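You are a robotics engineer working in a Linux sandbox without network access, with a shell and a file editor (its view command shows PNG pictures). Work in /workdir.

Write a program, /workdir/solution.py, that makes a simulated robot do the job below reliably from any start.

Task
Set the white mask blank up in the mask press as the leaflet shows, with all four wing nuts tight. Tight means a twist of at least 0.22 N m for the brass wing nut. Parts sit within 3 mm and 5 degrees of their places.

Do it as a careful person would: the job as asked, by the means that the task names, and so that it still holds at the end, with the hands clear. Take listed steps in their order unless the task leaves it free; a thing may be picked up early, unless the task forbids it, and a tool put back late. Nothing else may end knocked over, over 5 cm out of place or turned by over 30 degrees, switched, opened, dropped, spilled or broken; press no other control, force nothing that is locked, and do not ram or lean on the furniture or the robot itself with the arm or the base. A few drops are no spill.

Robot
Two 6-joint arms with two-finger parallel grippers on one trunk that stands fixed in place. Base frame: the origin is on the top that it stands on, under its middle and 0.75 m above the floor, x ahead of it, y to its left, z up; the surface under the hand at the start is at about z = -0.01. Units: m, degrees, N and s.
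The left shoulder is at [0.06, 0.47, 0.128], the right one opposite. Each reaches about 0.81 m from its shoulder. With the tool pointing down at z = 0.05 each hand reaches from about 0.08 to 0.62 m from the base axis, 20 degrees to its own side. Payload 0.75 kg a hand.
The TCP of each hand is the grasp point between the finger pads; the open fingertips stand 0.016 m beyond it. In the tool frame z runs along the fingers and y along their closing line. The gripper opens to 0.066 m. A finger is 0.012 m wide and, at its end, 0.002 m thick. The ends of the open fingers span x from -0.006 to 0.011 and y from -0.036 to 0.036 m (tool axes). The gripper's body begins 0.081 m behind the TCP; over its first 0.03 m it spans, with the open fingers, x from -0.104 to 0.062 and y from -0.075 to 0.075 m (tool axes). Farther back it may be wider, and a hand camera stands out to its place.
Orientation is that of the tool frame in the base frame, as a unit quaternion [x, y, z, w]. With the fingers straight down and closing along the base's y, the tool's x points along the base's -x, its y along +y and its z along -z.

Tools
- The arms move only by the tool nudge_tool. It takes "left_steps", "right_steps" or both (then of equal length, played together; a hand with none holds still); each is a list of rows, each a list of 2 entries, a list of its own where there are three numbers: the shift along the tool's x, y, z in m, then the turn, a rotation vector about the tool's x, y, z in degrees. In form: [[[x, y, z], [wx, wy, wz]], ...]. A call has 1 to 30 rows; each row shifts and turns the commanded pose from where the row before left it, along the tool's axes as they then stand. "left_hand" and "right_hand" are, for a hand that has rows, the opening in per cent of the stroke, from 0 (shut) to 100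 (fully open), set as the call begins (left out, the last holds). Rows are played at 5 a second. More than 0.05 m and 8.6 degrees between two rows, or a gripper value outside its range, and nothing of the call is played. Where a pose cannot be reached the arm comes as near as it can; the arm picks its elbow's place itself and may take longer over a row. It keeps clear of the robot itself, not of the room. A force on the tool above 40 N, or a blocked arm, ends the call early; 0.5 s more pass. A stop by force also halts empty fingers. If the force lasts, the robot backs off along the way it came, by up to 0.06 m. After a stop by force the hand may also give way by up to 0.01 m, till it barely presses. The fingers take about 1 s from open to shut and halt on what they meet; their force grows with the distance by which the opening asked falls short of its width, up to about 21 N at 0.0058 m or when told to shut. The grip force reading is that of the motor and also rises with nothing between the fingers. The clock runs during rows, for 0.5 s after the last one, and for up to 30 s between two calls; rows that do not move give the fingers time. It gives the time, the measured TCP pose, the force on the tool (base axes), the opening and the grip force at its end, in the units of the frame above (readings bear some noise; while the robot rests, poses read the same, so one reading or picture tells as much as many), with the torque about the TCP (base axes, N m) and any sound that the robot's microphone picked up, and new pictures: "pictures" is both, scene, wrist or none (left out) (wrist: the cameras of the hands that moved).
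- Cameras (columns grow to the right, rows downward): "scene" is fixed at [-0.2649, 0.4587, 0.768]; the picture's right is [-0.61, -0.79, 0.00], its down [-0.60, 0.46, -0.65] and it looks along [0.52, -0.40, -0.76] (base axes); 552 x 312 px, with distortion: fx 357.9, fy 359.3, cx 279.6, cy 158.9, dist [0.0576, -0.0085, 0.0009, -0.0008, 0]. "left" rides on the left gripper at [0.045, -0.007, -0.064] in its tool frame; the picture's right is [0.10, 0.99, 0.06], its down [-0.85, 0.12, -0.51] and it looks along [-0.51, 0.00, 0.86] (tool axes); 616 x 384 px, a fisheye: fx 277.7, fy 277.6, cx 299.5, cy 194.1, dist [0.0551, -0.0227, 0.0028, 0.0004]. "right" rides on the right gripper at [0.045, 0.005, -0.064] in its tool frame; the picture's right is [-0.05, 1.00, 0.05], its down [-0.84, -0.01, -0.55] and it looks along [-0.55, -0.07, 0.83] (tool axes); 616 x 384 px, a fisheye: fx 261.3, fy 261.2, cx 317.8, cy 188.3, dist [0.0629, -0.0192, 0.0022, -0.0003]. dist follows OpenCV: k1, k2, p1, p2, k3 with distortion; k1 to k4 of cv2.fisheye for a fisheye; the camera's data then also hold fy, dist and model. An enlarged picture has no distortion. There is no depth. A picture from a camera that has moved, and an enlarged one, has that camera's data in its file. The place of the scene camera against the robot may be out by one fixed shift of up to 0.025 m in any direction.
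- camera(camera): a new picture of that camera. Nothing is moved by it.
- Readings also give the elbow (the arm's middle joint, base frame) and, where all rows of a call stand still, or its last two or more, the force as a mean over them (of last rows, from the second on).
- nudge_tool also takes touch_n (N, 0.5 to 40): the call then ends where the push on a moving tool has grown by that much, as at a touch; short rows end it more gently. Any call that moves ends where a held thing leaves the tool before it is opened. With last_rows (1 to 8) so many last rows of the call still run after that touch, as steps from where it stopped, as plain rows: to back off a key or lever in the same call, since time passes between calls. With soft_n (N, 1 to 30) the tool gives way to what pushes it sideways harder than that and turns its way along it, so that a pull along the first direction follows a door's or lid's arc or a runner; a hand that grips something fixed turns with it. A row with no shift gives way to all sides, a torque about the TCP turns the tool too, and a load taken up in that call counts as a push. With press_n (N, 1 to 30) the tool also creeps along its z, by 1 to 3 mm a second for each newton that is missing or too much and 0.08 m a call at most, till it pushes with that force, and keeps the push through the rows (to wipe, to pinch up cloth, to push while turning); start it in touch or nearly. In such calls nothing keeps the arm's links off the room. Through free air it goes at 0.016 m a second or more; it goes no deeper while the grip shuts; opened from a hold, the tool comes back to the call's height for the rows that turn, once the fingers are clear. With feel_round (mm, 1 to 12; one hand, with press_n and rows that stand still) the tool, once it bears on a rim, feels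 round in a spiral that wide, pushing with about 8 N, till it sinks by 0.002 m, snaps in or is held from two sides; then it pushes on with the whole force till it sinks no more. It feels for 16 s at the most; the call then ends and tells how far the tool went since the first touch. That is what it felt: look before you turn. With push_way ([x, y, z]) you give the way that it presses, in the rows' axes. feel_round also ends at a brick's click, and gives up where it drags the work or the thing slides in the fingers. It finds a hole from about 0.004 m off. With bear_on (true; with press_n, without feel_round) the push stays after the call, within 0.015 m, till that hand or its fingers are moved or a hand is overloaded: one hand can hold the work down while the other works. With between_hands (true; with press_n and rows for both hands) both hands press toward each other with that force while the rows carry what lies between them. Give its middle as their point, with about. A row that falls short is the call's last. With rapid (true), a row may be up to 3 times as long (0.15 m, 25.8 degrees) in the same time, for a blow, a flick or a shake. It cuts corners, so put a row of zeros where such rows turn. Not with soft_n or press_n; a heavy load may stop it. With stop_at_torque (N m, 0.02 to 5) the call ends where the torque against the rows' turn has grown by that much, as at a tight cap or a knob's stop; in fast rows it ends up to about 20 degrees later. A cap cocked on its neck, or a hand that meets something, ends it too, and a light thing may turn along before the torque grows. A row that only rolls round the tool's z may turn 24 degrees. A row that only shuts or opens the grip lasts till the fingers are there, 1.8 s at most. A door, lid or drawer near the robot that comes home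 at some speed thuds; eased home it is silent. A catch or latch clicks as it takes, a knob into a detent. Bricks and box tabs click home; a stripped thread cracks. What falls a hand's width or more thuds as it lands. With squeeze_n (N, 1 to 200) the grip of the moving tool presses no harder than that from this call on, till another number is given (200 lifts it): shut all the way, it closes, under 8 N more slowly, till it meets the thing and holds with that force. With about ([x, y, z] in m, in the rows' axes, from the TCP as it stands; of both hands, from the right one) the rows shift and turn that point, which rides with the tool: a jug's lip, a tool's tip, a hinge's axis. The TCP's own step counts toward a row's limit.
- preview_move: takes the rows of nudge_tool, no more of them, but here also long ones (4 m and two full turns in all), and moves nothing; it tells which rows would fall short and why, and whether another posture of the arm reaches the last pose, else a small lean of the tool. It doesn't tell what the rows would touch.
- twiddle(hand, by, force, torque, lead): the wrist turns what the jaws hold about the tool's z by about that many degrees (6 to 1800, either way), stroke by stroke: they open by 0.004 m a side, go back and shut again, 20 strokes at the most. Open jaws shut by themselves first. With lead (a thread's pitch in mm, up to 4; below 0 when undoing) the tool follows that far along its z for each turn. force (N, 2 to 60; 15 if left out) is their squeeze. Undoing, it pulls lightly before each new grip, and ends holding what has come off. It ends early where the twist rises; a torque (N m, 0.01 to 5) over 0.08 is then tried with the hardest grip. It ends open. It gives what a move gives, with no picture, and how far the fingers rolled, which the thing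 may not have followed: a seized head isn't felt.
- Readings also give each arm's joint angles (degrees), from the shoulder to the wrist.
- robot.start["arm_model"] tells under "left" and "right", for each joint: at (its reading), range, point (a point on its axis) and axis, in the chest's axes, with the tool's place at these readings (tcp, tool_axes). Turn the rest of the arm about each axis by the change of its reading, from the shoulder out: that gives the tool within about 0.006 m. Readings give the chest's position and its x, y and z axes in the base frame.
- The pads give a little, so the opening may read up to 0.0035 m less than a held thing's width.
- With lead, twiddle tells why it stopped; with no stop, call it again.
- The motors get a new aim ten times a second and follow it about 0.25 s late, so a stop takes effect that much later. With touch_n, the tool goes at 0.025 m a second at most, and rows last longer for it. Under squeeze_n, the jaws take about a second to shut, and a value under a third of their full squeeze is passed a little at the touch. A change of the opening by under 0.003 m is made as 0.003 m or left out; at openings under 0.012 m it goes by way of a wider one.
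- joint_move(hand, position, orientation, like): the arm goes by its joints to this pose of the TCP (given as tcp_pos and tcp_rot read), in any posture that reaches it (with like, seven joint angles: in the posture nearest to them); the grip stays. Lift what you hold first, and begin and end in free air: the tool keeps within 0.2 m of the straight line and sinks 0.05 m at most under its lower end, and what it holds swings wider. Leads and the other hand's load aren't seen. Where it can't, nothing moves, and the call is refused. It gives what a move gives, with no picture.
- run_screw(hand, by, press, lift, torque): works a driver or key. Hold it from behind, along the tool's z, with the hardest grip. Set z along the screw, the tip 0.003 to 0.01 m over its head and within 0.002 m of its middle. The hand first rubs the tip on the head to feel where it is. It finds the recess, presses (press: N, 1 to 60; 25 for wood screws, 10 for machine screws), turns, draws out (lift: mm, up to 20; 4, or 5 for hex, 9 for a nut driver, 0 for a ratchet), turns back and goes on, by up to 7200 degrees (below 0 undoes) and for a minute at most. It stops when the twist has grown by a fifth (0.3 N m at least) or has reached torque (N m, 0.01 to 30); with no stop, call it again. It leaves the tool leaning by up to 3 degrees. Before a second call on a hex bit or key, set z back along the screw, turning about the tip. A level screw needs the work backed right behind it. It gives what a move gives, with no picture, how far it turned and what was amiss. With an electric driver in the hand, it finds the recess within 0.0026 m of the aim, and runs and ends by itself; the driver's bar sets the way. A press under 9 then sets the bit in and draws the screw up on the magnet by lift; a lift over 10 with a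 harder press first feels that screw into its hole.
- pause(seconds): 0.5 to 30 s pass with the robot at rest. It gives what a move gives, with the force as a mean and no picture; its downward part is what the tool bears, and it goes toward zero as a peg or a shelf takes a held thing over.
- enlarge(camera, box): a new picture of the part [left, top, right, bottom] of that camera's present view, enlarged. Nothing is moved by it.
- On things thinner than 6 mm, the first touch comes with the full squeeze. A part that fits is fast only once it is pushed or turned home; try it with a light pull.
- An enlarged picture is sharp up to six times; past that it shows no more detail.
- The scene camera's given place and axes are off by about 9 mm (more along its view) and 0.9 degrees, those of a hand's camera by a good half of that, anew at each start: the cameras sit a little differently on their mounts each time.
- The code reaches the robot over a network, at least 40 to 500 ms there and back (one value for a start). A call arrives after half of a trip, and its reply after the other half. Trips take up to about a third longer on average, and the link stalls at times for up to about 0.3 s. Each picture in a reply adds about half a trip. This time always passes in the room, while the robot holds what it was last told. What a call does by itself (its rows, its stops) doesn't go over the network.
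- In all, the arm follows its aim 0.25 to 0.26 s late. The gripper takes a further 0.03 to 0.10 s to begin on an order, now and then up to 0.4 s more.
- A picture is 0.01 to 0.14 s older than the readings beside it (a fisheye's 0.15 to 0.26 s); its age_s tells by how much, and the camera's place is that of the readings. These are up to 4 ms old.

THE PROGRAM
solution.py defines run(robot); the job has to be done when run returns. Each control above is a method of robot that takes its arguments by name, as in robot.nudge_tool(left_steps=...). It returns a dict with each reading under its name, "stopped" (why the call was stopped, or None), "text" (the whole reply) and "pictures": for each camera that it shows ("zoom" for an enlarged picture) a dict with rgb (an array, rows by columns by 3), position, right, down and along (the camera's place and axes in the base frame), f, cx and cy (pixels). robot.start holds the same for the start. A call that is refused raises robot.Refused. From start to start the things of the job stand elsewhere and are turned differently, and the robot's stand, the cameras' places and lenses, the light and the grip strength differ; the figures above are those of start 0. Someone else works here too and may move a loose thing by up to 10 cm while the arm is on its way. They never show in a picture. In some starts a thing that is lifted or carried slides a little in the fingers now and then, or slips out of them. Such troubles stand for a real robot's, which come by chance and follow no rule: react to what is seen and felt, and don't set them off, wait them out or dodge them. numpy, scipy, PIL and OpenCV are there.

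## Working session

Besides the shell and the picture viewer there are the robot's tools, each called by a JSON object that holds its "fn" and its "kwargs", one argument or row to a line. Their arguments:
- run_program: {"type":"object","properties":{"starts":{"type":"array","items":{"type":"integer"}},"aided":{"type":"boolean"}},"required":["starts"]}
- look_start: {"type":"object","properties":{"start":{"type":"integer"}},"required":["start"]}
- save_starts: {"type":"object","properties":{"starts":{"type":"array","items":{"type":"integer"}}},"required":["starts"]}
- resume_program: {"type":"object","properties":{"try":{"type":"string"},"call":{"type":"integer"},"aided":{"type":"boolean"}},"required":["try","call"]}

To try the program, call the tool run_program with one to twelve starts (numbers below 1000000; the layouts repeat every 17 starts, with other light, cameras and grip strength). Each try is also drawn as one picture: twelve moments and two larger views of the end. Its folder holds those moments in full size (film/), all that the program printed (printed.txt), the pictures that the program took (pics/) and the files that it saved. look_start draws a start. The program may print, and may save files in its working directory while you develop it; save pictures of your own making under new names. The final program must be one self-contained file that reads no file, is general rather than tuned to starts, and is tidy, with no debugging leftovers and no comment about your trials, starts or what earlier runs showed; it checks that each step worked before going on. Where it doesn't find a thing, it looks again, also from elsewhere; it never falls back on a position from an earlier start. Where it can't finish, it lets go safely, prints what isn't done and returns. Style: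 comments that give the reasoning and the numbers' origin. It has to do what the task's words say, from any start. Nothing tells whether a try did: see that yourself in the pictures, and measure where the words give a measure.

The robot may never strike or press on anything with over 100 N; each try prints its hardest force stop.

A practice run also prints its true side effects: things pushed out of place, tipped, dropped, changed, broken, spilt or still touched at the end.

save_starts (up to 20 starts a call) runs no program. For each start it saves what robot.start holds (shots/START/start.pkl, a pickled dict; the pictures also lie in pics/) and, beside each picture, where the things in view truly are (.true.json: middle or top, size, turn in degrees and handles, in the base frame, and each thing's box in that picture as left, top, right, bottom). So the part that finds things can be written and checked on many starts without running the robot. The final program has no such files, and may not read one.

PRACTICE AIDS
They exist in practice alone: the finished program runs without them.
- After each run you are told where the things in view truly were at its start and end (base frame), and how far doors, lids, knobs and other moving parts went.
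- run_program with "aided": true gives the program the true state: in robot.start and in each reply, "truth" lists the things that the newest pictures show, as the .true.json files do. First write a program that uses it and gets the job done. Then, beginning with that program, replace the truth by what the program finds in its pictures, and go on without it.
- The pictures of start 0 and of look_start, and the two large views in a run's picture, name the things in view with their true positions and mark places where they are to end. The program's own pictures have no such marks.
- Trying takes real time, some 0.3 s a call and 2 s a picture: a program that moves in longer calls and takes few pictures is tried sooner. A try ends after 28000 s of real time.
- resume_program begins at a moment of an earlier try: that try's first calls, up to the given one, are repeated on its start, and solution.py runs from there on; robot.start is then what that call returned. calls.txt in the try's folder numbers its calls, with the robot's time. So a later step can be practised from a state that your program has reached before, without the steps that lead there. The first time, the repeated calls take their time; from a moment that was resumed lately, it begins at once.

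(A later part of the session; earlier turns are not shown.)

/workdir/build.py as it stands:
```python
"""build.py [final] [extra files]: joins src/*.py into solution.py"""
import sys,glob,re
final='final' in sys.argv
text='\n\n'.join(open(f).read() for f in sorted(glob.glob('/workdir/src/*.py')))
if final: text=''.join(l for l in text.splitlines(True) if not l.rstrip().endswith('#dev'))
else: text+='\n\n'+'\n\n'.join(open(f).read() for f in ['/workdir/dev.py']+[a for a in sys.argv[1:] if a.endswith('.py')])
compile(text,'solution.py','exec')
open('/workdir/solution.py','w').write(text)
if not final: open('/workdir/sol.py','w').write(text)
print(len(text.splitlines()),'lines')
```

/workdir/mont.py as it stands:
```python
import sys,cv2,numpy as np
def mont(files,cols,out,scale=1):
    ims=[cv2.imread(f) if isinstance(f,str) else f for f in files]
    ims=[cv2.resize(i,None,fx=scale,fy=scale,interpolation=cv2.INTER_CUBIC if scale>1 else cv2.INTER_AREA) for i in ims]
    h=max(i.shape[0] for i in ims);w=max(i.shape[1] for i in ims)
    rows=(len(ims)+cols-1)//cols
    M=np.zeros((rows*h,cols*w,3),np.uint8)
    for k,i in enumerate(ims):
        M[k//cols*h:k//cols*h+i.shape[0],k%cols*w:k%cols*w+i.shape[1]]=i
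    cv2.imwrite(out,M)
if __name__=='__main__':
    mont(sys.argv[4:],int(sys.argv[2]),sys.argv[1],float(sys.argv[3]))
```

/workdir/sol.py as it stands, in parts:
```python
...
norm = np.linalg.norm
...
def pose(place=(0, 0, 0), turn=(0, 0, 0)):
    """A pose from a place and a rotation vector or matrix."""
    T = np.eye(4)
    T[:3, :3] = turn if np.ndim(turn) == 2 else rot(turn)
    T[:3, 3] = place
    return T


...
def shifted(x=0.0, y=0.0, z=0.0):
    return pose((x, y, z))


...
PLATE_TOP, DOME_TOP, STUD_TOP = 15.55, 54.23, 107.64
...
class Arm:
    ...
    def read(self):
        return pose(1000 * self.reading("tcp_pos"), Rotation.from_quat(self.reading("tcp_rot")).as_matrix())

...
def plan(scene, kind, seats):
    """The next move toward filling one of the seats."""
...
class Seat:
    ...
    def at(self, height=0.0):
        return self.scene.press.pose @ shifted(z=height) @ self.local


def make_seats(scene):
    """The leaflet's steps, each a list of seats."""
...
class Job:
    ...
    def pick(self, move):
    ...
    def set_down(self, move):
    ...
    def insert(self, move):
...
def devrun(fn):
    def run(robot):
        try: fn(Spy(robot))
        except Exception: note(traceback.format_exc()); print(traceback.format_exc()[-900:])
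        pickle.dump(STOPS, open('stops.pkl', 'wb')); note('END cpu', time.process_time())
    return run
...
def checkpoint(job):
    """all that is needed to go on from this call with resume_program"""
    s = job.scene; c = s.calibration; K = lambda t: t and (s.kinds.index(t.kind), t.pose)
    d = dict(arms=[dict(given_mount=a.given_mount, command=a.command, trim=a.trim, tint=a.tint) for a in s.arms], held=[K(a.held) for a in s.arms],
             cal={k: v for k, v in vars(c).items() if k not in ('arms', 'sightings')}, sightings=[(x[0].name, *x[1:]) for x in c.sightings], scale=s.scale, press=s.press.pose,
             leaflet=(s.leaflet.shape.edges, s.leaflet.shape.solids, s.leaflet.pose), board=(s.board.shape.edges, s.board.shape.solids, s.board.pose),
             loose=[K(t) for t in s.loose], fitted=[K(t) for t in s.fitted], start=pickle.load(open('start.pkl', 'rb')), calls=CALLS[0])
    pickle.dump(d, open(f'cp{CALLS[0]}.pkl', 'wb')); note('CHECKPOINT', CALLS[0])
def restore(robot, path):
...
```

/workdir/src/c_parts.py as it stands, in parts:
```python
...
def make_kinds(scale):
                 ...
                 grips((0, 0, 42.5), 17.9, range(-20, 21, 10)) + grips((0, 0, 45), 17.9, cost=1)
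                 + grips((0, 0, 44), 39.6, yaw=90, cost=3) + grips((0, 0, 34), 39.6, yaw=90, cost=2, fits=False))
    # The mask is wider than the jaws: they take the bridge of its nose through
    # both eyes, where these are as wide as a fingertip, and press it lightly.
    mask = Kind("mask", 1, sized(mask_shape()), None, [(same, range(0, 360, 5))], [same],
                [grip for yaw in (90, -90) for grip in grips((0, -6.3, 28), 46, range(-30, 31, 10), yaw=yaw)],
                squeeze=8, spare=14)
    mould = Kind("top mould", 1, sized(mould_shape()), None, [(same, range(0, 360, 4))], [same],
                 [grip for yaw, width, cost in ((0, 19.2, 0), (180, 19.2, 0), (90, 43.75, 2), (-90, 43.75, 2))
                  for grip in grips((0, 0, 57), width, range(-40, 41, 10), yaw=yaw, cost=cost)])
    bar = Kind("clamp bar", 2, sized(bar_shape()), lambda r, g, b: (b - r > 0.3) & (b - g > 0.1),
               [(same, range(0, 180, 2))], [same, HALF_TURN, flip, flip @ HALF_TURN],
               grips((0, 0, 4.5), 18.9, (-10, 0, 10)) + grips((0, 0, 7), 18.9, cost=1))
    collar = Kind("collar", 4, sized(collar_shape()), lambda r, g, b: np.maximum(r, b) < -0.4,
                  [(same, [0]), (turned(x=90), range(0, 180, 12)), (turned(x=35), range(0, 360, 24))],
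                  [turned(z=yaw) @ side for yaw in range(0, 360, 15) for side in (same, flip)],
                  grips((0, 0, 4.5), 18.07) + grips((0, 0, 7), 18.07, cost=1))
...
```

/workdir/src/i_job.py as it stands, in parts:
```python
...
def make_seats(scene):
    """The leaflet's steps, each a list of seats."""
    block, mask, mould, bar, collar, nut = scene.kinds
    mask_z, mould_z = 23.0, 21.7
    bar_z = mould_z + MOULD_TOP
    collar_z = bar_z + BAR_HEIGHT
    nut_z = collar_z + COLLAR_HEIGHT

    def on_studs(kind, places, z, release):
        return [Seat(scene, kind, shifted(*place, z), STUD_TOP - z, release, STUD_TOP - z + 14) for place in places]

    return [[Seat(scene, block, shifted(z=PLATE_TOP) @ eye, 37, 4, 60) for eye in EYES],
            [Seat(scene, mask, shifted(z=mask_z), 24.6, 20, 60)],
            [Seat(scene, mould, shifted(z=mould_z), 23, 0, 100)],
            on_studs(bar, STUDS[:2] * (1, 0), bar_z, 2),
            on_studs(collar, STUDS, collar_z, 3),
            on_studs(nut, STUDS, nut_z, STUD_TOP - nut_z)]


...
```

{"fn": "run_program", "kwargs": {
  "starts": [5,12],
  "aided": true
}}

```text
start 5: the program ran to its end; ended at 324 s after 226 calls; force stops 1, the hardest at 48 N; side effects: mp mould is still touched; picture: runs/014_start5/film.png
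truly, at the start (base frame, m): mask press middle [0.297, 0.021, 0.063], turned -94.0 degrees; red eye block middle [0.335, 0.307, 0.032], turned -104.0 degrees; red eye block middle [0.241, 0.419, 0.023], turned 122.0 degrees; white mask blank middle [0.463, 0.298, 0.024], turned 172.0 degrees; wooden top mould middle [0.347, -0.269, 0.042], turned -85.0 degrees; blue clamp bar middle [0.241, -0.276, 0.012], turned 175.0 degrees; blue clamp bar middle [0.179, -0.297, 0.012], turned 157.0 degrees; black collar middle [0.161, -0.132, 0.002], turned -158.0 degrees; black collar middle [0.287, 0.2, 0.011], turned -65.0 degrees; black collar middle [0.261, 0.264, 0.011], turned 65.0 degrees; black collar middle [0.447, 0.39, 0.002], turned 108.0 degrees; brass wing nut middle [0.299, 0.242, 0.016], turned 83.0 degrees; brass wing nut middle [0.298, 0.329, 0.016], turned -76.0 degrees; brass wing nut middle [0.315, 0.364, 0.016], turned -167.0 degrees; brass wing nut middle [0.206, -0.18, 0.016], turned -8.0 degrees; press project board middle [0.316, -0.001, 0.001], turned -94.0 degrees
truly, at the end (base frame, m): mask press middle [0.297, 0.021, 0.063], turned -94.0 degrees; red eye block middle [0.296, 0.059, 0.052], turned -105.0 degrees; red eye block middle [0.29, -0.018, 0.052], turned 97.0 degrees; white mask blank middle [0.301, 0.02, 0.055], turned -94.0 degrees; wooden top mould middle [0.347, -0.269, 0.042], turned -85.0 degrees; blue clamp bar middle [0.241, -0.276, 0.012], turned 175.0 degrees; blue clamp bar middle [0.179, -0.297, 0.012], turned 157.0 degrees; black collar middle [0.161, -0.132, 0.002], turned -158.0 degrees; black collar middle [0.287, 0.2, 0.011], turned -65.0 degrees; black collar middle [0.261, 0.264, 0.011], turned 65.0 degrees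; black collar middle [0.447, 0.39, 0.002], turned 108.0 degrees; brass wing nut middle [0.299, 0.242, 0.016], turned 83.0 degrees; brass wing nut middle [0.298, 0.329, 0.016], turned -76.0 degrees; brass wing nut middle [0.315, 0.364, 0.016], turned -167.0 degrees; brass wing nut middle [0.206, -0.18, 0.016], turned -8.0 degrees; press project board middle [0.316, -0.001, 0.001], turned -94.0 degrees
   !! stop stopped in row 2 (right hand): the force on the tool passed its limit at 48 N (the readings are from after the stop); the commanded pose is now the measured one []
Traceback (most recent call last):
  File "solution.py", line 1678, in run
    try: fn(Spy(robot))
         ~~^^^^^^^^^^^^
  File "solution.py", line 1718, in x3
    m = plan(s, seats[0].kind, seats); j.pick(m)
                                       ~~~~~~^^^
  File "solution.py", line 1529, in pick
    arm.settle(hand(), 0.9, 5)
    ~~~~~~~~~~^^^^^^^^^^^^^^^^
  File "solution.py", line 872, in settle
    self.slide(goal)
    ~~~~~~~~~~^^^^^^
  File "solution.py", line 867, in slide
    self.follow(self.line(goal), pace, free)
    ~~~~~~~~~~~^^^^^^^^^^^^^^^^^^^^^^^^^^^^^
  File "solution.py", line 854, in follow
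    raise Trouble(f"the {self.name} arm was stopped")
<run_path>.Trouble: the right arm was stopped

start 12: the program ran to its end; ended at 273 s after 238 calls; force stops 1, the hardest at 50 N; side effects: mp mould is still touched; picture: runs/014_start12/film.png
truly, at the start (base frame, m): mask press middle [0.308, -0.017, 0.061], turned -97.0 degrees; red eye block middle [0.238, 0.179, 0.03], turned 57.0 degrees; red eye block middle [0.304, 0.157, 0.03], turned -20.0 degrees; white mask blank middle [0.479, 0.316, 0.022], turned -171.0 degrees; wooden top mould middle [0.362, -0.325, 0.036], turned -102.0 degrees; blue clamp bar middle [0.266, -0.265, 0.009], turned -174.0 degrees; blue clamp bar middle [0.197, -0.274, 0.009], turned 177.0 degrees; black collar middle [0.479, 0.221, 0.0], turned 172.0 degrees; black collar middle [0.209, 0.398, 0.0], turned 58.0 degrees; black collar middle [0.323, 0.372, 0.008], turned 175.0 degrees; black collar middle [0.277, 0.251, 0.008], turned -174.0 degrees; brass wing nut middle [0.287, 0.361, 0.014], turned -49.0 degrees; brass wing nut middle [0.345, 0.24, 0.014], turned 22.0 degrees; brass wing nut middle [0.199, 0.278, 0.005], turned -95.0 degrees; brass wing nut middle [0.26, -0.157, 0.014], turned 30.0 degrees; press project board middle [0.326, -0.004, -0.001], turned -93.0 degrees
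truly, at the end (base frame, m): mask press middle [0.308, -0.017, 0.061], turned -97.0 degrees; red eye block middle [0.3, -0.055, 0.05], turned -86.0 degrees; red eye block middle [0.308, 0.021, 0.05], turned 74.0 degrees; white mask blank middle [0.312, -0.018, 0.052], turned -96.0 degrees; wooden top mould middle [0.363, -0.325, 0.036], turned -102.0 degrees; blue clamp bar middle [0.266, -0.265, 0.009], turned -174.0 degrees; blue clamp bar middle [0.197, -0.274, 0.009], turned 177.0 degrees; black collar middle [0.479, 0.221, 0.0], turned 172.0 degrees; black collar middle [0.209, 0.398, 0.0], turned 58.0 degrees; black collar middle [0.323, 0.372, 0.008], turned 175.0 degrees; black collar middle [0.277, 0.251, 0.008], turned -174.0 degrees; brass wing nut middle [0.287, 0.361, 0.014], turned -49.0 degrees; brass wing nut middle [0.345, 0.24, 0.014], turned 22.0 degrees; brass wing nut middle [0.199, 0.278, 0.005], turned -95.0 degrees; brass wing nut middle [0.26, -0.157, 0.014], turned 30.0 degrees; press project board middle [0.326, -0.004, -0.001], turned -93.0 degrees
   !! stop stopped in row 2 (right hand): the force on the tool passed its limit at 50 N (the readings are from after the stop); the commanded pose is now the measured one []
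Traceback (most recent call last):
  File "solution.py", line 1678, in run
    try: fn(Spy(robot))
         ~~^^^^^^^^^^^^
  File "solution.py", line 1718, in x3
    m = plan(s, seats[0].kind, seats); j.pick(m)
                                       ~~~~~~^^^
  File "solution.py", line 1529, in pick
    arm.settle(hand(), 0.9, 5)
    ~~~~~~~~~~^^^^^^^^^^^^^^^^
  File "solution.py", line 872, in settle
    self.slide(goal)
    ~~~~~~~~~~^^^^^^
  File "solution.py", line 867, in slide
    self.follow(self.line(goal), pace, free)
    ~~~~~~~~~~~^^^^^^^^^^^^^^^^^^^^^^^^^^^^^
  File "solution.py", line 854, in follow
    raise Trouble(f"the {self.name} arm was stopped")
<run_path>.Trouble: the right arm was stopped
```

```bash
cd /workdir && sed -n '/PLAN/,$p' runs/014_start5/log.txt | cut -c1-200 | head -120
```

```text
 107s c110 PLAN eye block left 1.09 from [341. 304.  34.] to [299.7  56.4  28.9] yaw -104.2 tilt 0.0 seat w 18.61 lean 0.00 0.50 0.59
 113s c115 v46 rec_ock[0.97] l score 0.97 n 153 [340.8 303.5   6.2] yaw 75.8 tilt 0.1
 113s c115   examine [-0.33 -0.11 -0.96] 0.97 [340.8 303.5   6.2] yaw 75.8 tilt 0.1
 114s c116 settle 1 [-1.05  0.36 -0.26]
 116s c118 v47 near l score 0.97 n 171 [340.4 303.5   6.4] yaw 75.9 tilt 0.2
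 116s c118   examine [-0.25  0.03  0.2 ] 0.83 [340.5 303.5   6.4] yaw 76.0 tilt 0.2
 118s c123 settle 4 [ 0.39  0.01 -0.24]
 120s c124 gripped 16.80 18.61 32.80
 124s c127 v48 held l score 0.79 n 149 [339.1 304.4  46.1] yaw -104.4 tilt 2.0
 124s c127   held moved [ 0.14 -0.59 -0.06] [ 1.77 -0.24  0.1 ]
 128s c130 v49 press l score 0.95 n 241 [300.7  17.5   8.6] yaw -94.2 tilt 0.1
 128s c130   press moved [ 0.17 -0.13  0.03 -0.01  0.03  0.01] [0.24]
 128s c130 v49 held l score 0.90 n 149 [297.7  56.1  87.4] yaw -104.0 tilt 0.5
 128s c130   held moved [ 0.18  0.07 -0.03] [-0.15  0.17 -0.23]
 129s c131 settle 1 [-0.5   0.59 -0.07]
 131s c133 v50 press l score 0.96 n 204 [300.6  17.8   8.6] yaw -94.2 tilt 0.1
 131s c133   press moved [-0.17 -0.04  0.03 -0.01 -0.    0.  ] [1.31 1.34]
 131s c133 v50 held l score 0.91 n 149 [299.4  56.8  69.1] yaw -103.9 tilt 0.1
 131s c133   held moved [ 0.02  0.01 -0.12] [ 0.01 -0.02 -0.01]
 133s c136 settle 3 [ 0.07  0.43 -0.17]
 134s c137   lower 36.80 [ 0.12  0.25 37.32] [ 1.1 -3.6  3. ]
 135s c138   lower 33.32 [-0.17 -0.22 34.02] [ 1.1 -2.1  3.3]
 137s c139   lower 30.02 [-0.14 -0.28 31.71] [ 0.3 -0.6  4.2]
 138s c140   lower 22.71 [ 0.09 -0.49 23.71] [ 0.5 -1.2  4.3]
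 140s c141   lower 14.71 [-0.38 -0.39 15.18] [-1.   0.   2.7]
 141s c142   lower 6.18 [-0.12 -0.19  7.57] [ 0.7 -2.   4.3]
 143s c143   lower 4.16 [-0.14 -0.08  5.76] [ 1.  -1.5  4.4]
 144s c144   lower 4.16 [-0.18 -0.    4.67] [ 2.  -6.4  1.6]
 149s c149 v51 press l score 0.93 n 354 [300.8  17.6   8.4] yaw -94.2 tilt 0.1
 149s c149   press moved [ 0.09  0.1  -0.19 -0.    0.   -0.01] [0.32]
 149s c149 v51 seated l score 0.84 n 111 [299.7  56.3  26. ] yaw -104.9 tilt 0.2
 149s c149 SEATED eye block [-0.07  0.11  1.38 -0.16 -0.11 -0.72]
 149s c149 CHECKPOINT 149
 149s c149 PLAN eye block left 1.70 from [248. 416.  25.] to [294.  -20.6  28.8] yaw -84.2 tilt 0.1 seat w 18.61 lean 0.00 0.78 0.93
 153s c153 v52 rec_ock[0.95] l score 0.95 n 153 [247.5 416.8  -2.5] yaw 121.1 tilt 0.1
 153s c153   examine [-0.5   0.41 -0.5 ] 0.95 [247.5 416.8  -2.5] yaw 121.1 tilt 0.1
 154s c154 settle 1 [-0.21  0.47  0.04]
 155s c156 v53 near l score 0.89 n 171 [247.4 417.   -2.2] yaw 121.2 tilt 0.2
 155s c156   examine [-0.02  0.07  0.14] 0.92 [247.4 416.9  -2.3] yaw 121.1 tilt 0.1
 157s c159 settle 2 [-0.06  0.09  0.67]
 158s c160 gripped 16.80 18.61 33.30
 161s c163 v54 held l score 0.91 n 147 [247.5 416.7  36.2] yaw -58.3 tilt 0.5
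 161s c163   held moved [ 0.17 -0.54  0.2 ] [ 0.7   0.07 -0.14]
 168s c166 v55 press l score 0.96 n 158 [300.7  17.7   8.5] yaw -94.3 tilt 0.1
 168s c166   press moved [-0.19 -0.06  0.02 -0.01 -0.01 -0.04] [0.12]
 168s c166 v55 held l score 0.93 n 147 [294.2 -21.2  87.7] yaw -84.5 tilt 0.2
 168s c166   held moved [ 0.12  0.01 -0.27] [-0.03  0.01  0.22]
 169s c167 settle 1 [ 0.25 -0.29 -0.17]
 171s c169 v56 press l score 0.97 n 130 [300.7  17.7   8.4] yaw -94.3 tilt 0.1
 171s c169   press moved [-0.01 -0.   -0.04  0.   -0.   -0.01] [0.34 0.36]
 171s c169 v56 held l score 0.91 n 147 [294.5 -20.7  68.3] yaw -84.2 tilt 0.3
 171s c169   held moved [0.01 0.02 0.11] [-0.09  0.14  0.02]
 177s c177 settle 8 [ 0.07 -0.74  0.7 ]
 178s c178   lower 37.65 [ 0.78 -0.69 38.37] [  7.9 -20.7   1.5]
 179s c179   lower 34.37 [-0.24 -0.51 32.35] [  6.4 -13.9   2. ]
 181s c180   lower 23.35 [-0.11 -0.61 22.95] [  4.6 -10.6   2.4]
 182s c181   lower 13.95 [ 0.11 -0.31 13.76] [ 1.3 -4.1  3.8]
 183s c182   lower 4.76 [-0.08 -0.11  4.94] [ 1.7 -3.   4.3]
 188s c187 v57 press l score 0.96 n 163 [300.6  17.7   8.4] yaw -94.3 tilt 0.2
 188s c187   press moved [ 0.11 -0.11 -0.01 -0.03  0.07  0.02] [0.79]
 188s c187 v57 seated l score 0.91 n 109 [292.6 -19.3  26.7] yaw -83.4 tilt 1.3
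 188s c187 SEATED eye block [-1.37 -1.09  2.13 -0.77  0.88  0.85]
 188s c187 CHECKPOINT 187
 188s c187 PLAN mask left 5.51 from [469. 297.  25.] to [300.7  17.6  53.1] yaw -94.2 tilt 0.1 seat w 47.81 lean 0.00 0.68 4.84
 192s c191 v58 rec_ask[0.91] l score 0.91 n 230 [468.  297.5   1.8] yaw 171.1 tilt 2.9
 192s c191   examine [-0.27  0.26 -0.34] 0.91 [468.  297.5   1.8] yaw 171.1 tilt 2.9
 194s c192 settle 1 [-1.1   0.36 -0.44]
 195s c194 v59 near l score 0.86 n 203 [468.1 297.9   2.3] yaw 171.2 tilt 2.9
 195s c194   examine [-0.    0.1   0.44] 0.84 [468.  297.6   2.2] yaw 171.2 tilt 2.9
 197s c197 settle 2 [-0.25  0.23  0.02]
 200s c198 gripped 49.10 47.81 7.10
 203s c201 v60 held l score 0.80 n 119 [467.9 299.8  41.4] yaw 171.5 tilt 3.6
 203s c201   held moved [-2.98 -0.26 -0.51] [-0.05  1.38 -0.57]
 215s c205 v61 press l score 0.84 n 41 [300.7  17.7   8.4] yaw -94.2 tilt 0.1
 215s c205   press moved [-0.04  0.1   0.01  0.01  0.    0.03] [0.16]
 216s c205 v61 held l score 0.77 n 119 [300.8  16.7  93.6] yaw -94.1 tilt 0.1
 216s c205   held moved [ 0.05  0.08 -0.01] [ 0.05  0.19 -0.02]
 217s c206 settle 1 [-0.63  0.21  0.56]
 219s c208 v62 press l score 1.00 n 12 [300.8  17.9   8.4] yaw -94.2 tilt 0.1
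 219s c208 v62 held l score 0.78 n 118 [300.2  17.8  64.2] yaw -93.9 tilt 0.1
 219s c208   held moved [-0.04 -0.03 -0.  ] [0.01 0.08 0.  ]
 220s c209 settle 1 [-0.16  0.29 -0.18]
 221s c210   lower 23.88 [ 0.41  0.07 24.65] [ 1.8 -4.6  3.7]
 223s c211   lower 20.79 [ 0.89  0.22 21.46] [ 1.4 -2.1  3.7]
 229s c216 v63 press l score 0.93 n 388 [300.9  17.4   8.4] yaw -94.3 tilt 0.1
 229s c216   press moved [ 0.23  0.21 -0.02  0.02 -0.01 -0.05] [0.09]
 229s c216 v63 seated l score 0.91 n 136 [301.4  17.7  31.9] yaw -94.3 tilt 1.6
 229s c216 SEATED mask [-0.29  0.43 -0.44  1.64 -0.24 -0.05]
 229s c216 CHECKPOINT 216
 229s c216 PLAN top mould right 1.46 from [ 349. -272.   42.] to [300.9  17.4  31. ] yaw -94.3 tilt 0.1 seat w 19.96 lean 10.00 0.59 0.76
 235s c221 v64 rec_uld[0.91] r score 0.91 n 240 [ 349.  -272.1    6. ] yaw -85.7 tilt 0.1
 235s c221   examine [ 0.01 -0.03  0.19] 0.91 [ 349.  -272.1    6. ] yaw -85.7 tilt 0.1
 236s c222 settle 1 [-0.88 -0.85  0.51]
 237s c224 v65 near r score 0.91 n 200 [ 348.8 -271.9    5.1] yaw -85.8 tilt 0.0
 237s c224   examine [-0.11  0.21 -0.7 ] 0.89 [ 348.9 -271.8    5.3] yaw -85.8 tilt 0.0
 239s c226 Traceback (most recent call last):
  File "solution.py", line 1678, in run
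    try: fn(Spy(robot))
         ~~^^^^^^^^^^^^
  File "solution.py", line 1718, in x3
    m = plan(s, seats[0].kind, seats); j.pick(m)
                                       ~~~~~~^^^
  File "solution.py", line 1529, in pick
    arm.settle(hand(), 0.9, 5)
    ~~~~~~~~~~^^^^^^^^^^^^^^^^
  File "solution.py", line 872, in settle
    self.slide(goal)
    ~~~~~~~~~~^^^^^^
  File "solution.py", line 867, in slide
    self.follow(self.line(goal), pace, free)
    ~~~~~~~~~~~^^^^^^^^^^^^^^^^^^^^^^^^^^^^^
  File "solution.py", line 854, in follow
    raise Trouble(f"the {self.name} arm was stopped")
<run_path>.Trouble: the right arm was stopped

 239s c226 END cpu 11.75
```

```bash
cd /workdir && d=runs/014_start5; ./py mont.py tmp/a.png 3 0.8 $d/o050_held.jpg $d/o060_held.jpg $d/o062_held.jpg $d/o063_seated.jpg $d/o064*.jpg $d/o065_near.jpg; tail -8 $d/calls.txt | cut -c1-600; sed -n '/PLAN mask/,$p' runs/014_start12/log.txt | cut -c1-200 | head -32
```

```text
219 315.4 s nudge_tool
220 316.4 s nudge_tool
221 316.6 s enlarge
222 319.4 s nudge_tool
223 320.4 s nudge_tool
224 320.7 s enlarge
225 322.4 s nudge_tool
226 323.8 s nudge_tool
 159s c188 PLAN mask left 5.67 from [483. 325.  23.] to [312.5 -13.4  51. ] yaw -96.6 tilt 0.1 seat w 47.90 lean 0.00 0.65 5.02
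 165s c192 v57 rec_ask[0.92] l score 0.92 n 230 [481.7 324.3   0.1] yaw -170.5 tilt 2.6
 165s c192   examine [-0.16  0.02 -0.13] 0.92 [481.7 324.3   0.1] yaw -170.5 tilt 2.6
 166s c194 settle 2 [ 0.97 -0.06  0.28]
 167s c196 v58 near l score 0.89 n 204 [481.9 324.1   0.3] yaw -170.4 tilt 2.5
 167s c196   examine [ 0.06 -0.15  0.08] 0.88 [481.8 324.2   0.2] yaw -170.5 tilt 2.5
 170s c199 settle 2 [ 0.65 -0.01  0.15]
 173s c200 gripped 48.90 47.90 8.60
 176s c203 v59 held l score 0.85 n 167 [482.  327.1  39.1] yaw -171.0 tilt 2.5
 176s c203   held moved [-1.77 -0.04 -0.67] [-0.34  0.62  0.86]
 189s c207 v60 press l score 0.90 n 129 [312.7 -13.3   6.4] yaw -96.6 tilt 0.1
 189s c207   press moved [-0.06  0.17  0.13 -0.01  0.    0.  ] [0.48]
 189s c207 v60 held l score 0.85 n 167 [311.3 -14.3  90.8] yaw -96.8 tilt 0.9
 189s c207   held moved [0.01 0.01 0.  ] [0.07 0.32 0.05]
 191s c210 settle 3 [-0.83 -0.61 -0.09]
 192s c212 v61 press l score 0.93 n 87 [312.6 -13.4   6.4] yaw -96.6 tilt 0.1
 192s c212   press moved [ 0.04 -0.03  0.01  0.   -0.    0.01] [0.54 0.28]
 192s c212 v61 held l score 0.85 n 167 [312.2 -13.8  61.8] yaw -96.8 tilt 0.3
 192s c212   held moved [ 0.03 -0.07 -0.05] [-0.01 -0.01 -0.  ]
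 198s c220 settle 8 [ 0.32 -0.18  0.82]
 198s c221   lower 24.96 [ 1.04 -1.   25.95] [ 2.3 -5.2  2.6]
 199s c222   lower 21.95 [ 1.88 -0.42 21.65] [ 0.5 -2.6  4.6]
 203s c227 v62 press l score 0.91 n 370 [312.6 -13.2   6.3] yaw -96.6 tilt 0.1
 203s c227   press moved [-0.07 -0.01 -0.01 -0.03  0.02 -0.01] [0.2]
 203s c227 v62 seated l score 0.82 n 130 [313.1 -13.4  30.8] yaw -97.0 tilt 1.2
 203s c227 SEATED mask [ 0.01  0.5   0.42  0.92  0.56 -0.4 ]
 203s c227 CHECKPOINT 227
 203s c227 PLAN top mould right 1.26 from [ 367. -321.   35.] to [312.7 -13.3  29. ] yaw -96.6 tilt 0.1 seat w 19.99 lean 0.00 0.50 0.76
 208s c232 v63 rec_uld[0.88] r score 0.88 n 245 [ 367.9 -319.7   -0.7] yaw -101.4 tilt 2.1
 208s c232   examine [ 0.29 -0.41  0.14] 0.88 [ 367.9 -319.7   -0.7] yaw -101.4 tilt 2.1
 210s c234 settle 2 [-0.52 -0.05 -2.27]
 211s c236 v64 near r score 0.93 n 199 [ 367.8 -319.2   -1.4] yaw -101.4 tilt 2.5
```

View /workdir/tmp/a.png

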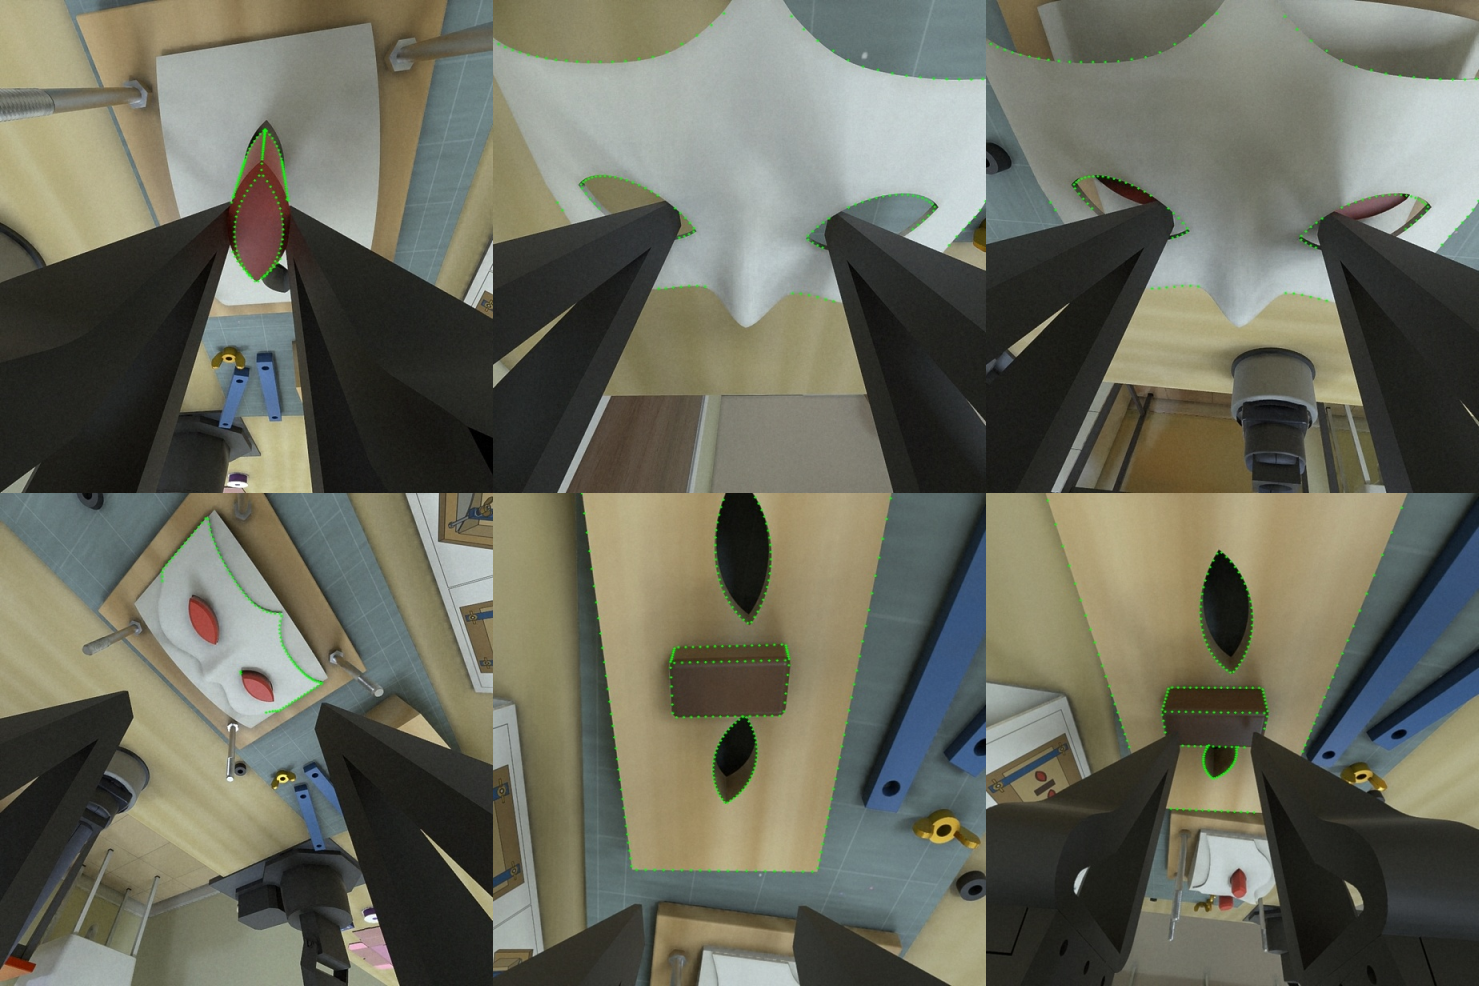

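```bash
cd /workdir && python3 - <<'E'
import re
p='src/c_parts.py';s=open(p).read()
s=s.replace("((0, 19.2, 0), (180, 19.2, 0), (90, 43.75, 2), (-90, 43.75, 2))","((90, 19.2, 0), (-90, 19.2, 0), (0, 43.75, 2), (180, 43.75, 2))")
open(p,'w').write(s)
E
cat > exp/x4.py <<'E'
def steps(j, n=5):
    s = j.scene
    for seats in make_seats(s)[:n]:
        seats = [x for x in seats if all(norm(t.pose[:3, 3] - x.at()[:3, 3]) > 4 or t.kind is not x.kind for t in s.fitted)]
        while seats:
            m = plan(s, seats[0].kind, seats); j.pick(m)
            if m.target.seat: j.insert(m); seats.remove(m.target.seat)
            else: j.set_down(m)
            checkpoint(j)
def x4(robot):
    steps(restore(robot, '/workdir/runs/014_start5/cp216.pkl'))
run = devrun(x4)
E
python3 build.py exp/x4.py
```

```text
1725 lines
```

{"fn": "resume_program", "kwargs": {
  "try": "014_start5",
  "call": 216,
  "aided": true
}}

```text
start 5: the program ran to its end; ended at 428 s after 93 calls; force stops 0; side effects: mp mould is still touched; picture: runs/015_start5/film.png
truly, at the start (base frame, m): mask press middle [0.297, 0.021, 0.063], turned -94.0 degrees; red eye block middle [0.335, 0.307, 0.032], turned -104.0 degrees; red eye block middle [0.241, 0.419, 0.023], turned 122.0 degrees; white mask blank middle [0.463, 0.298, 0.024], turned 172.0 degrees; wooden top mould middle [0.347, -0.269, 0.042], turned -85.0 degrees; blue clamp bar middle [0.241, -0.276, 0.012], turned 175.0 degrees; blue clamp bar middle [0.179, -0.297, 0.012], turned 157.0 degrees; black collar middle [0.161, -0.132, 0.002], turned -158.0 degrees; black collar middle [0.287, 0.2, 0.011], turned -65.0 degrees; black collar middle [0.261, 0.264, 0.011], turned 65.0 degrees; black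 collar middle [0.447, 0.39, 0.002], turned 108.0 degrees; brass wing nut middle [0.299, 0.242, 0.016], turned 83.0 degrees; brass wing nut middle [0.298, 0.329, 0.016], turned -76.0 degrees; brass wing nut middle [0.315, 0.364, 0.016], turned -167.0 degrees; brass wing nut middle [0.206, -0.18, 0.016], turned -8.0 degrees; press project board middle [0.316, -0.001, 0.001], turned -94.0 degrees
truly, at the end (base frame, m): mask press middle [0.297, 0.021, 0.063], turned -94.0 degrees; red eye block middle [0.296, 0.06, 0.052], turned -104.0 degrees; red eye block middle [0.291, -0.017, 0.052], turned 98.0 degrees; white mask blank middle [0.3, 0.02, 0.157], turned -94.0 degrees; wooden top mould middle [0.297, 0.02, 0.172], turned -94.0 degrees; blue clamp bar middle [0.241, -0.276, 0.012], turned 175.0 degrees; blue clamp bar middle [0.179, -0.297, 0.012], turned 157.0 degrees; black collar middle [0.161, -0.132, 0.002], turned -158.0 degrees; black collar middle [0.287, 0.2, 0.011], turned -65.0 degrees; black collar middle [0.261, 0.264, 0.011], turned 65.0 degrees; black collar middle [0.447, 0.39, 0.002], turned 108.0 degrees; brass wing nut middle [0.299, 0.242, 0.016], turned 83.0 degrees; brass wing nut middle [0.298, 0.329, 0.016], turned -76.0 degrees; brass wing nut middle [0.315, 0.364, 0.016], turned -167.0 degrees; brass wing nut middle [0.206, -0.18, 0.016], turned -8.0 degrees; press project board middle [0.316, -0.001, 0.001], turned -94.0 degrees
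Traceback (most recent call last):
  File "solution.py", line 1678, in run
    try: fn(Spy(robot))
         ~~^^^^^^^^^^^^
  File "solution.py", line 1724, in x4
    steps(restore(robot, '/workdir/runs/014_start5/cp216.pkl'))
    ~~~~~^^^^^^^^^^^^^^^^^^^^^^^^^^^^^^^^^^^^^^^^^^^^^^^^^^^^^^
  File "solution.py", line 1720, in steps
    if m.target.seat: j.insert(m); seats.remove(m.target.seat)
                      ~~~~~~~~^^^
  File "solution.py", line 1614, in insert
    raise Trouble(f"the {seat.kind.name} does not go in")
<run_path>.Trouble: the top mould does not go in
```

```bash
cd /workdir && cat runs/015_start5/log.txt | cut -c1-200 | head -75
```

```text
 164s c217 PLAN top mould right 1.62 from [ 349. -272.   42.] to [300.9  17.4  31. ] yaw -94.3 tilt 0.1 seat w 19.96 lean 10.00 0.65 0.86
 169s c222 v2 rec_uld[0.93] r score 0.93 n 296 [ 348.7 -271.9    5.5] yaw -85.7 tilt 0.2
 169s c222   examine [-0.35 -0.08 -0.24] 0.93 [ 348.7 -271.9    5.5] yaw -85.7 tilt 0.2
 171s c224 settle 2 [-0.26  1.01 -0.24]
 172s c226 v3 near r score 0.93 n 262 [ 348.6 -271.9    5.2] yaw -85.7 tilt 0.1
 172s c226   examine [-0.01  0.1  -0.31] 0.92 [ 348.7 -271.9    5.2] yaw -85.7 tilt 0.1
 173s c228 settle 1 [-0.47 -0.1  -0.44]
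 175s c229 gripped 21.50 19.96 33.30
 178s c232 v4 held r score 0.90 n 223 [ 348.  -272.1   43.5] yaw -85.9 tilt 0.2
 178s c232   held moved [0.1  0.08 0.75] [-0.05 -0.21  0.01]
 182s c235 v5 press r score 0.85 n 174 [301.   17.7   8.5] yaw -94.2 tilt 0.1
 182s c235   press moved [-0.26  0.08  0.09  0.14 -0.03  0.07] [0.85]
 183s c235 v5 held r score 0.85 n 222 [299.7  19.  132.7] yaw -94.2 tilt 0.1
 183s c235   held moved [-0.03 -0.02  0.06] [ 0.03 -0.01  0.02]
 185s c237 settle 2 [ 0.39  0.92 -0.86]
 186s c239 v6 press r score 0.85 n 99 [300.8  17.8   8.6] yaw -94.2 tilt 0.2
 186s c239   press moved [-0.02 -0.15  0.06  0.03 -0.01  0.  ] [1.01 1.62]
 186s c239 v6 held r score 0.89 n 223 [301.   18.6  61.1] yaw -94.4 tilt 0.1
 186s c239   held moved [-0.    0.01 -0.04] [ 0.02  0.03 -0.  ]
 188s c241 settle 2 [ 0.1   0.19 -0.76]
 189s c242   lower 21.64 [ 1.17 -0.43 17.84] [2.4 6.7 0.2]
 191s c243   lower 8.84 [ 0.08 -0.18  9.74] [ 7.6 17.6 -1.5]
 195s c244   lower 0.74 [0.08 0.54 1.74] [3.7 8.3 8. ]
 199s c245   lower 0.00 [0.03 0.68 1.74] [ 6.5 14.7 -3. ]
 203s c246   lower -1.00 [-0.12  0.67  1.64] [ 4.3 11.4  8.8]
 207s c247   lower -1.00 [-0.13  0.81  1.65] [1.  6.2 8.7]
 211s c248   lower -1.00 [0.03 0.68 1.64] [ -6.2 -18.2  -1. ]
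 215s c249   lower -1.00 [-0.27  0.8   1.65] [ 8.1 16.8  3.4]
 219s c250   lower -1.00 [-0.4   0.65  1.54] [1.7 4.6 5.8]
 223s c251   lower -1.00 [-0.05  0.38  1.54] [ -8.4 -17.3  -0.9]
 227s c252   lower -1.00 [0.21 0.5  1.54] [ -9.5 -22.4  -1.4]
 232s c253   lower -1.00 [-0.09  0.63  1.54] [ 5.8 10.9  5.3]
 236s c254   lower -1.00 [-0.12  0.77  1.54] [ 8.6 19.4  0.4]
 240s c255   lower -1.00 [-0.24  0.66  1.54] [ 8.8 19.7 -0.3]
 244s c256   lower -1.00 [-0.4   0.79  1.55] [-0.1  3.4 -0.5]
 262s c260 v7 press r score 0.86 n 166 [301.2  17.8   8.6] yaw -94.2 tilt 0.2
 262s c260   press moved [-0.08  0.31  0.04  0.06  0.01  0.  ] [0.45]
 262s c260 v7 held r score 0.85 n 220 [302.3  17.2 134.3] yaw -94.4 tilt 0.4
 262s c260   held moved [ 0.13 -0.04 -0.21] [0.27 0.25 0.02]
 266s c261 settle 1 [ 0.48 -0.68 -0.82]
 269s c263 v8 press r score 0.86 n 99 [301.   17.8   8.7] yaw -94.2 tilt 0.2
 269s c263   press moved [ 0.02 -0.11  0.05  0.01 -0.01 -0.01] [0.69 0.88]
 269s c263 v8 held r score 0.89 n 223 [301.4  16.7  60.6] yaw -94.1 tilt 0.4
 269s c263   held moved [-0.   -0.05 -0.02] [-0.06 -0.04 -0.01]
 282s c269 settle 6 [ 0.12 -0.31  0.27]
 285s c270   lower 22.67 [-0.1  -0.72 21.66] [0.4 0.1 0.4]
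 288s c271   lower 17.66 [-0.4  -0.01 18.76] [ 7.8 18.6 -0.7]
 293s c272   lower 9.76 [-0.3   0.32 10.47] [ 4.9  8.1 -0.3]
 298s c273   lower 1.47 [-0.04 -0.51  1.76] [0.6 2.1 2.9]
 302s c274   lower 0.00 [ 0.06 -0.5   1.76] [1.9 4.7 3.2]
 307s c275   lower -1.00 [-0.23 -0.38  1.66] [-3.1 -8.2  0.9]
 312s c276   lower -1.00 [ 0.05 -0.36  1.66] [ -8.5 -18.5  -3. ]
 316s c277   lower -1.00 [ 0.05 -0.36  1.66] [ -5.8 -13.8  -0.6]
 320s c278   lower -1.00 [ 0.04 -0.2   1.67] [2.8 5.  5. ]
 324s c279   lower -1.00 [-0.3  -0.08  1.67] [ 6.2 17.7  2. ]
 330s c280   lower -1.00 [-0.06 -0.26  1.66] [-10.3 -18.6  -2.6]
 334s c281   lower -1.00 [ 0.4  -0.28  1.56] [-10.7 -21.9  -2. ]
 338s c282   lower -1.00 [0.06 0.04 1.57] [ 7.5 16.9  0.9]
 342s c283   lower -1.00 [-0.16  0.31  1.58] [ 7.5 17.2 -0.8]
 345s c284   lower -1.00 [-0.46  0.01  1.57] [ 7.7 21.6 -1.2]
 349s c285   lower -1.00 [-0.46  0.01  1.57] [-3.4 -7.5 -0.9]
 366s c289 v9 press r score 0.84 n 171 [301.   17.8   8.7] yaw -94.2 tilt 0.2
 366s c289   press moved [-0.03 -0.06  0.05  0.01 -0.02  0.04] [0.24]
 366s c289 v9 held r score 0.84 n 222 [299.9  17.5 135.2] yaw -94.3 tilt 0.4
 366s c289   held moved [ 0.16 -0.16 -0.18] [ 0.39  0.27 -0.17]
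 370s c290 settle 1 [1.31 0.33 0.88]
 373s c292 v10 press r score 0.76 n 121 [301.   17.7   8.8] yaw -94.2 tilt 0.3
 373s c292   press moved [ 0.03  0.03  0.05  0.03 -0.01 -0.02] [0.39 0.89]
 373s c292 v10 held r score 0.89 n 222 [302.   17.   61.4] yaw -94.5 tilt 0.3
 373s c292   held moved [-0.02 -0.01  0.02] [-0.01 -0.01 -0.  ]
 376s c293 settle 1 [0.43 0.04 0.42]
 378s c294   lower 22.82 [ 0.13  0.42 22.62] [ 9.9 20.3 -0.5]
 381s c295   lower 18.62 [ 0.71 -0.56 15.91] [ 0.3 -0.8 -5.2]
 387s c296   lower 6.91 [0.08 0.02 1.91] [1.2 6.2 1.7]
 392s c297   lower 0.00 [0.02 0.35 1.72] [ 8.3 19.1 -1.6]
```

View /workdir/runs/015_start5/film.png

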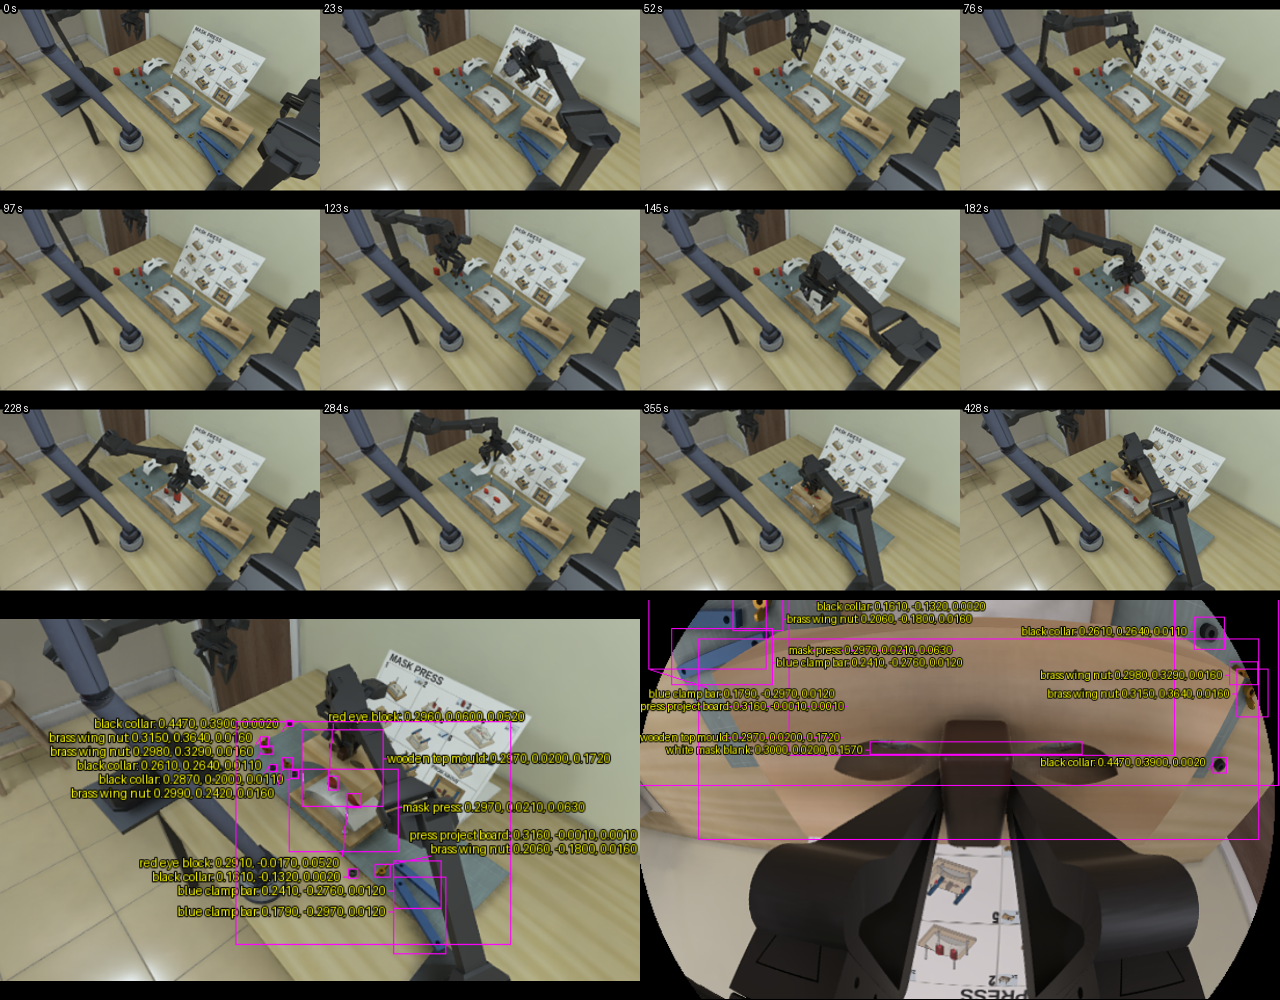

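```bash
cd /workdir && python3 - <<'E'
p='src/i_job.py';s=open(p).read()
s=s.replace("mask_z, mould_z = 23.0, 21.7","block_z, mask_z, mould_z = 17.2, 23.0, 23.3")
s=s.replace("shifted(z=PLATE_TOP) @ eye, 37, 4, 60","shifted(z=block_z) @ eye, 35.4, 4, 58")
s=s.replace("shifted(z=mould_z), 23, 0, 100","shifted(z=mould_z), 23, 1.5, 98")
open(p,'w').write(s)
E
python3 build.py exp/x4.py
```

```text
1725 lines
```

{"fn": "resume_program", "kwargs": {
  "try": "014_start5",
  "call": 216,
  "aided": true
}}

```text
start 5: the program ran to its end; ended at 376 s after 52 calls; force stops 1, the hardest at 43 N; side effects: mp bar0 is still touched; picture: runs/016_start5/film.png
truly, at the start (base frame, m): mask press middle [0.297, 0.021, 0.063], turned -94.0 degrees; red eye block middle [0.335, 0.307, 0.032], turned -104.0 degrees; red eye block middle [0.241, 0.419, 0.023], turned 122.0 degrees; white mask blank middle [0.463, 0.298, 0.024], turned 172.0 degrees; wooden top mould middle [0.347, -0.269, 0.042], turned -85.0 degrees; blue clamp bar middle [0.241, -0.276, 0.012], turned 175.0 degrees; blue clamp bar middle [0.179, -0.297, 0.012], turned 157.0 degrees; black collar middle [0.161, -0.132, 0.002], turned -158.0 degrees; black collar middle [0.287, 0.2, 0.011], turned -65.0 degrees; black collar middle [0.261, 0.264, 0.011], turned 65.0 degrees; black collar middle [0.447, 0.39, 0.002], turned 108.0 degrees; brass wing nut middle [0.299, 0.242, 0.016], turned 83.0 degrees; brass wing nut middle [0.298, 0.329, 0.016], turned -76.0 degrees; brass wing nut middle [0.315, 0.364, 0.016], turned -167.0 degrees; brass wing nut middle [0.206, -0.18, 0.016], turned -8.0 degrees; press project board middle [0.316, -0.001, 0.001], turned -94.0 degrees
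truly, at the end (base frame, m): mask press middle [0.297, 0.021, 0.063], turned -94.0 degrees; red eye block middle [0.296, 0.059, 0.052], turned -105.0 degrees; red eye block middle [0.29, -0.018, 0.052], turned 98.0 degrees; white mask blank middle [0.301, 0.02, 0.055], turned -94.0 degrees; wooden top mould middle [0.297, 0.02, 0.07], turned -94.0 degrees; blue clamp bar middle [0.242, -0.276, 0.012], turned 176.0 degrees; blue clamp bar middle [0.179, -0.297, 0.012], turned 157.0 degrees; black collar middle [0.161, -0.132, 0.002], turned -158.0 degrees; black collar middle [0.287, 0.2, 0.011], turned -65.0 degrees; black collar middle [0.261, 0.264, 0.011], turned 65.0 degrees; black collar middle [0.447, 0.39, 0.002], turned 108.0 degrees; brass wing nut middle [0.299, 0.242, 0.016], turned 83.0 degrees; brass wing nut middle [0.298, 0.329, 0.016], turned -76.0 degrees; brass wing nut middle [0.315, 0.364, 0.016], turned -167.0 degrees; brass wing nut middle [0.206, -0.18, 0.016], turned -8.0 degrees; press project board middle [0.316, -0.001, 0.001], turned -94.0 degrees
   !! stop stopped in row 1 (right hand): the force on the tool passed its limit at 43 N (the readings are from after the stop); the commanded pose is now the measured one []
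Traceback (most recent call last):
  File "solution.py", line 1678, in run
    try: fn(Spy(robot))
         ~~^^^^^^^^^^^^
  File "solution.py", line 1724, in x4
    steps(restore(robot, '/workdir/runs/014_start5/cp216.pkl'))
    ~~~~~^^^^^^^^^^^^^^^^^^^^^^^^^^^^^^^^^^^^^^^^^^^^^^^^^^^^^^
  File "solution.py", line 1719, in steps
    m = plan(s, seats[0].kind, seats); j.pick(m)
                                       ~~~~~~^^^
  File "solution.py", line 1529, in pick
    arm.settle(hand(), 0.9, 5)
    ~~~~~~~~~~^^^^^^^^^^^^^^^^
  File "solution.py", line 872, in settle
    self.slide(goal)
    ~~~~~~~~~~^^^^^^
  File "solution.py", line 867, in slide
    self.follow(self.line(goal), pace, free)
    ~~~~~~~~~~~^^^^^^^^^^^^^^^^^^^^^^^^^^^^^
  File "solution.py", line 854, in follow
    raise Trouble(f"the {self.name} arm was stopped")
<run_path>.Trouble: the right arm was stopped
```

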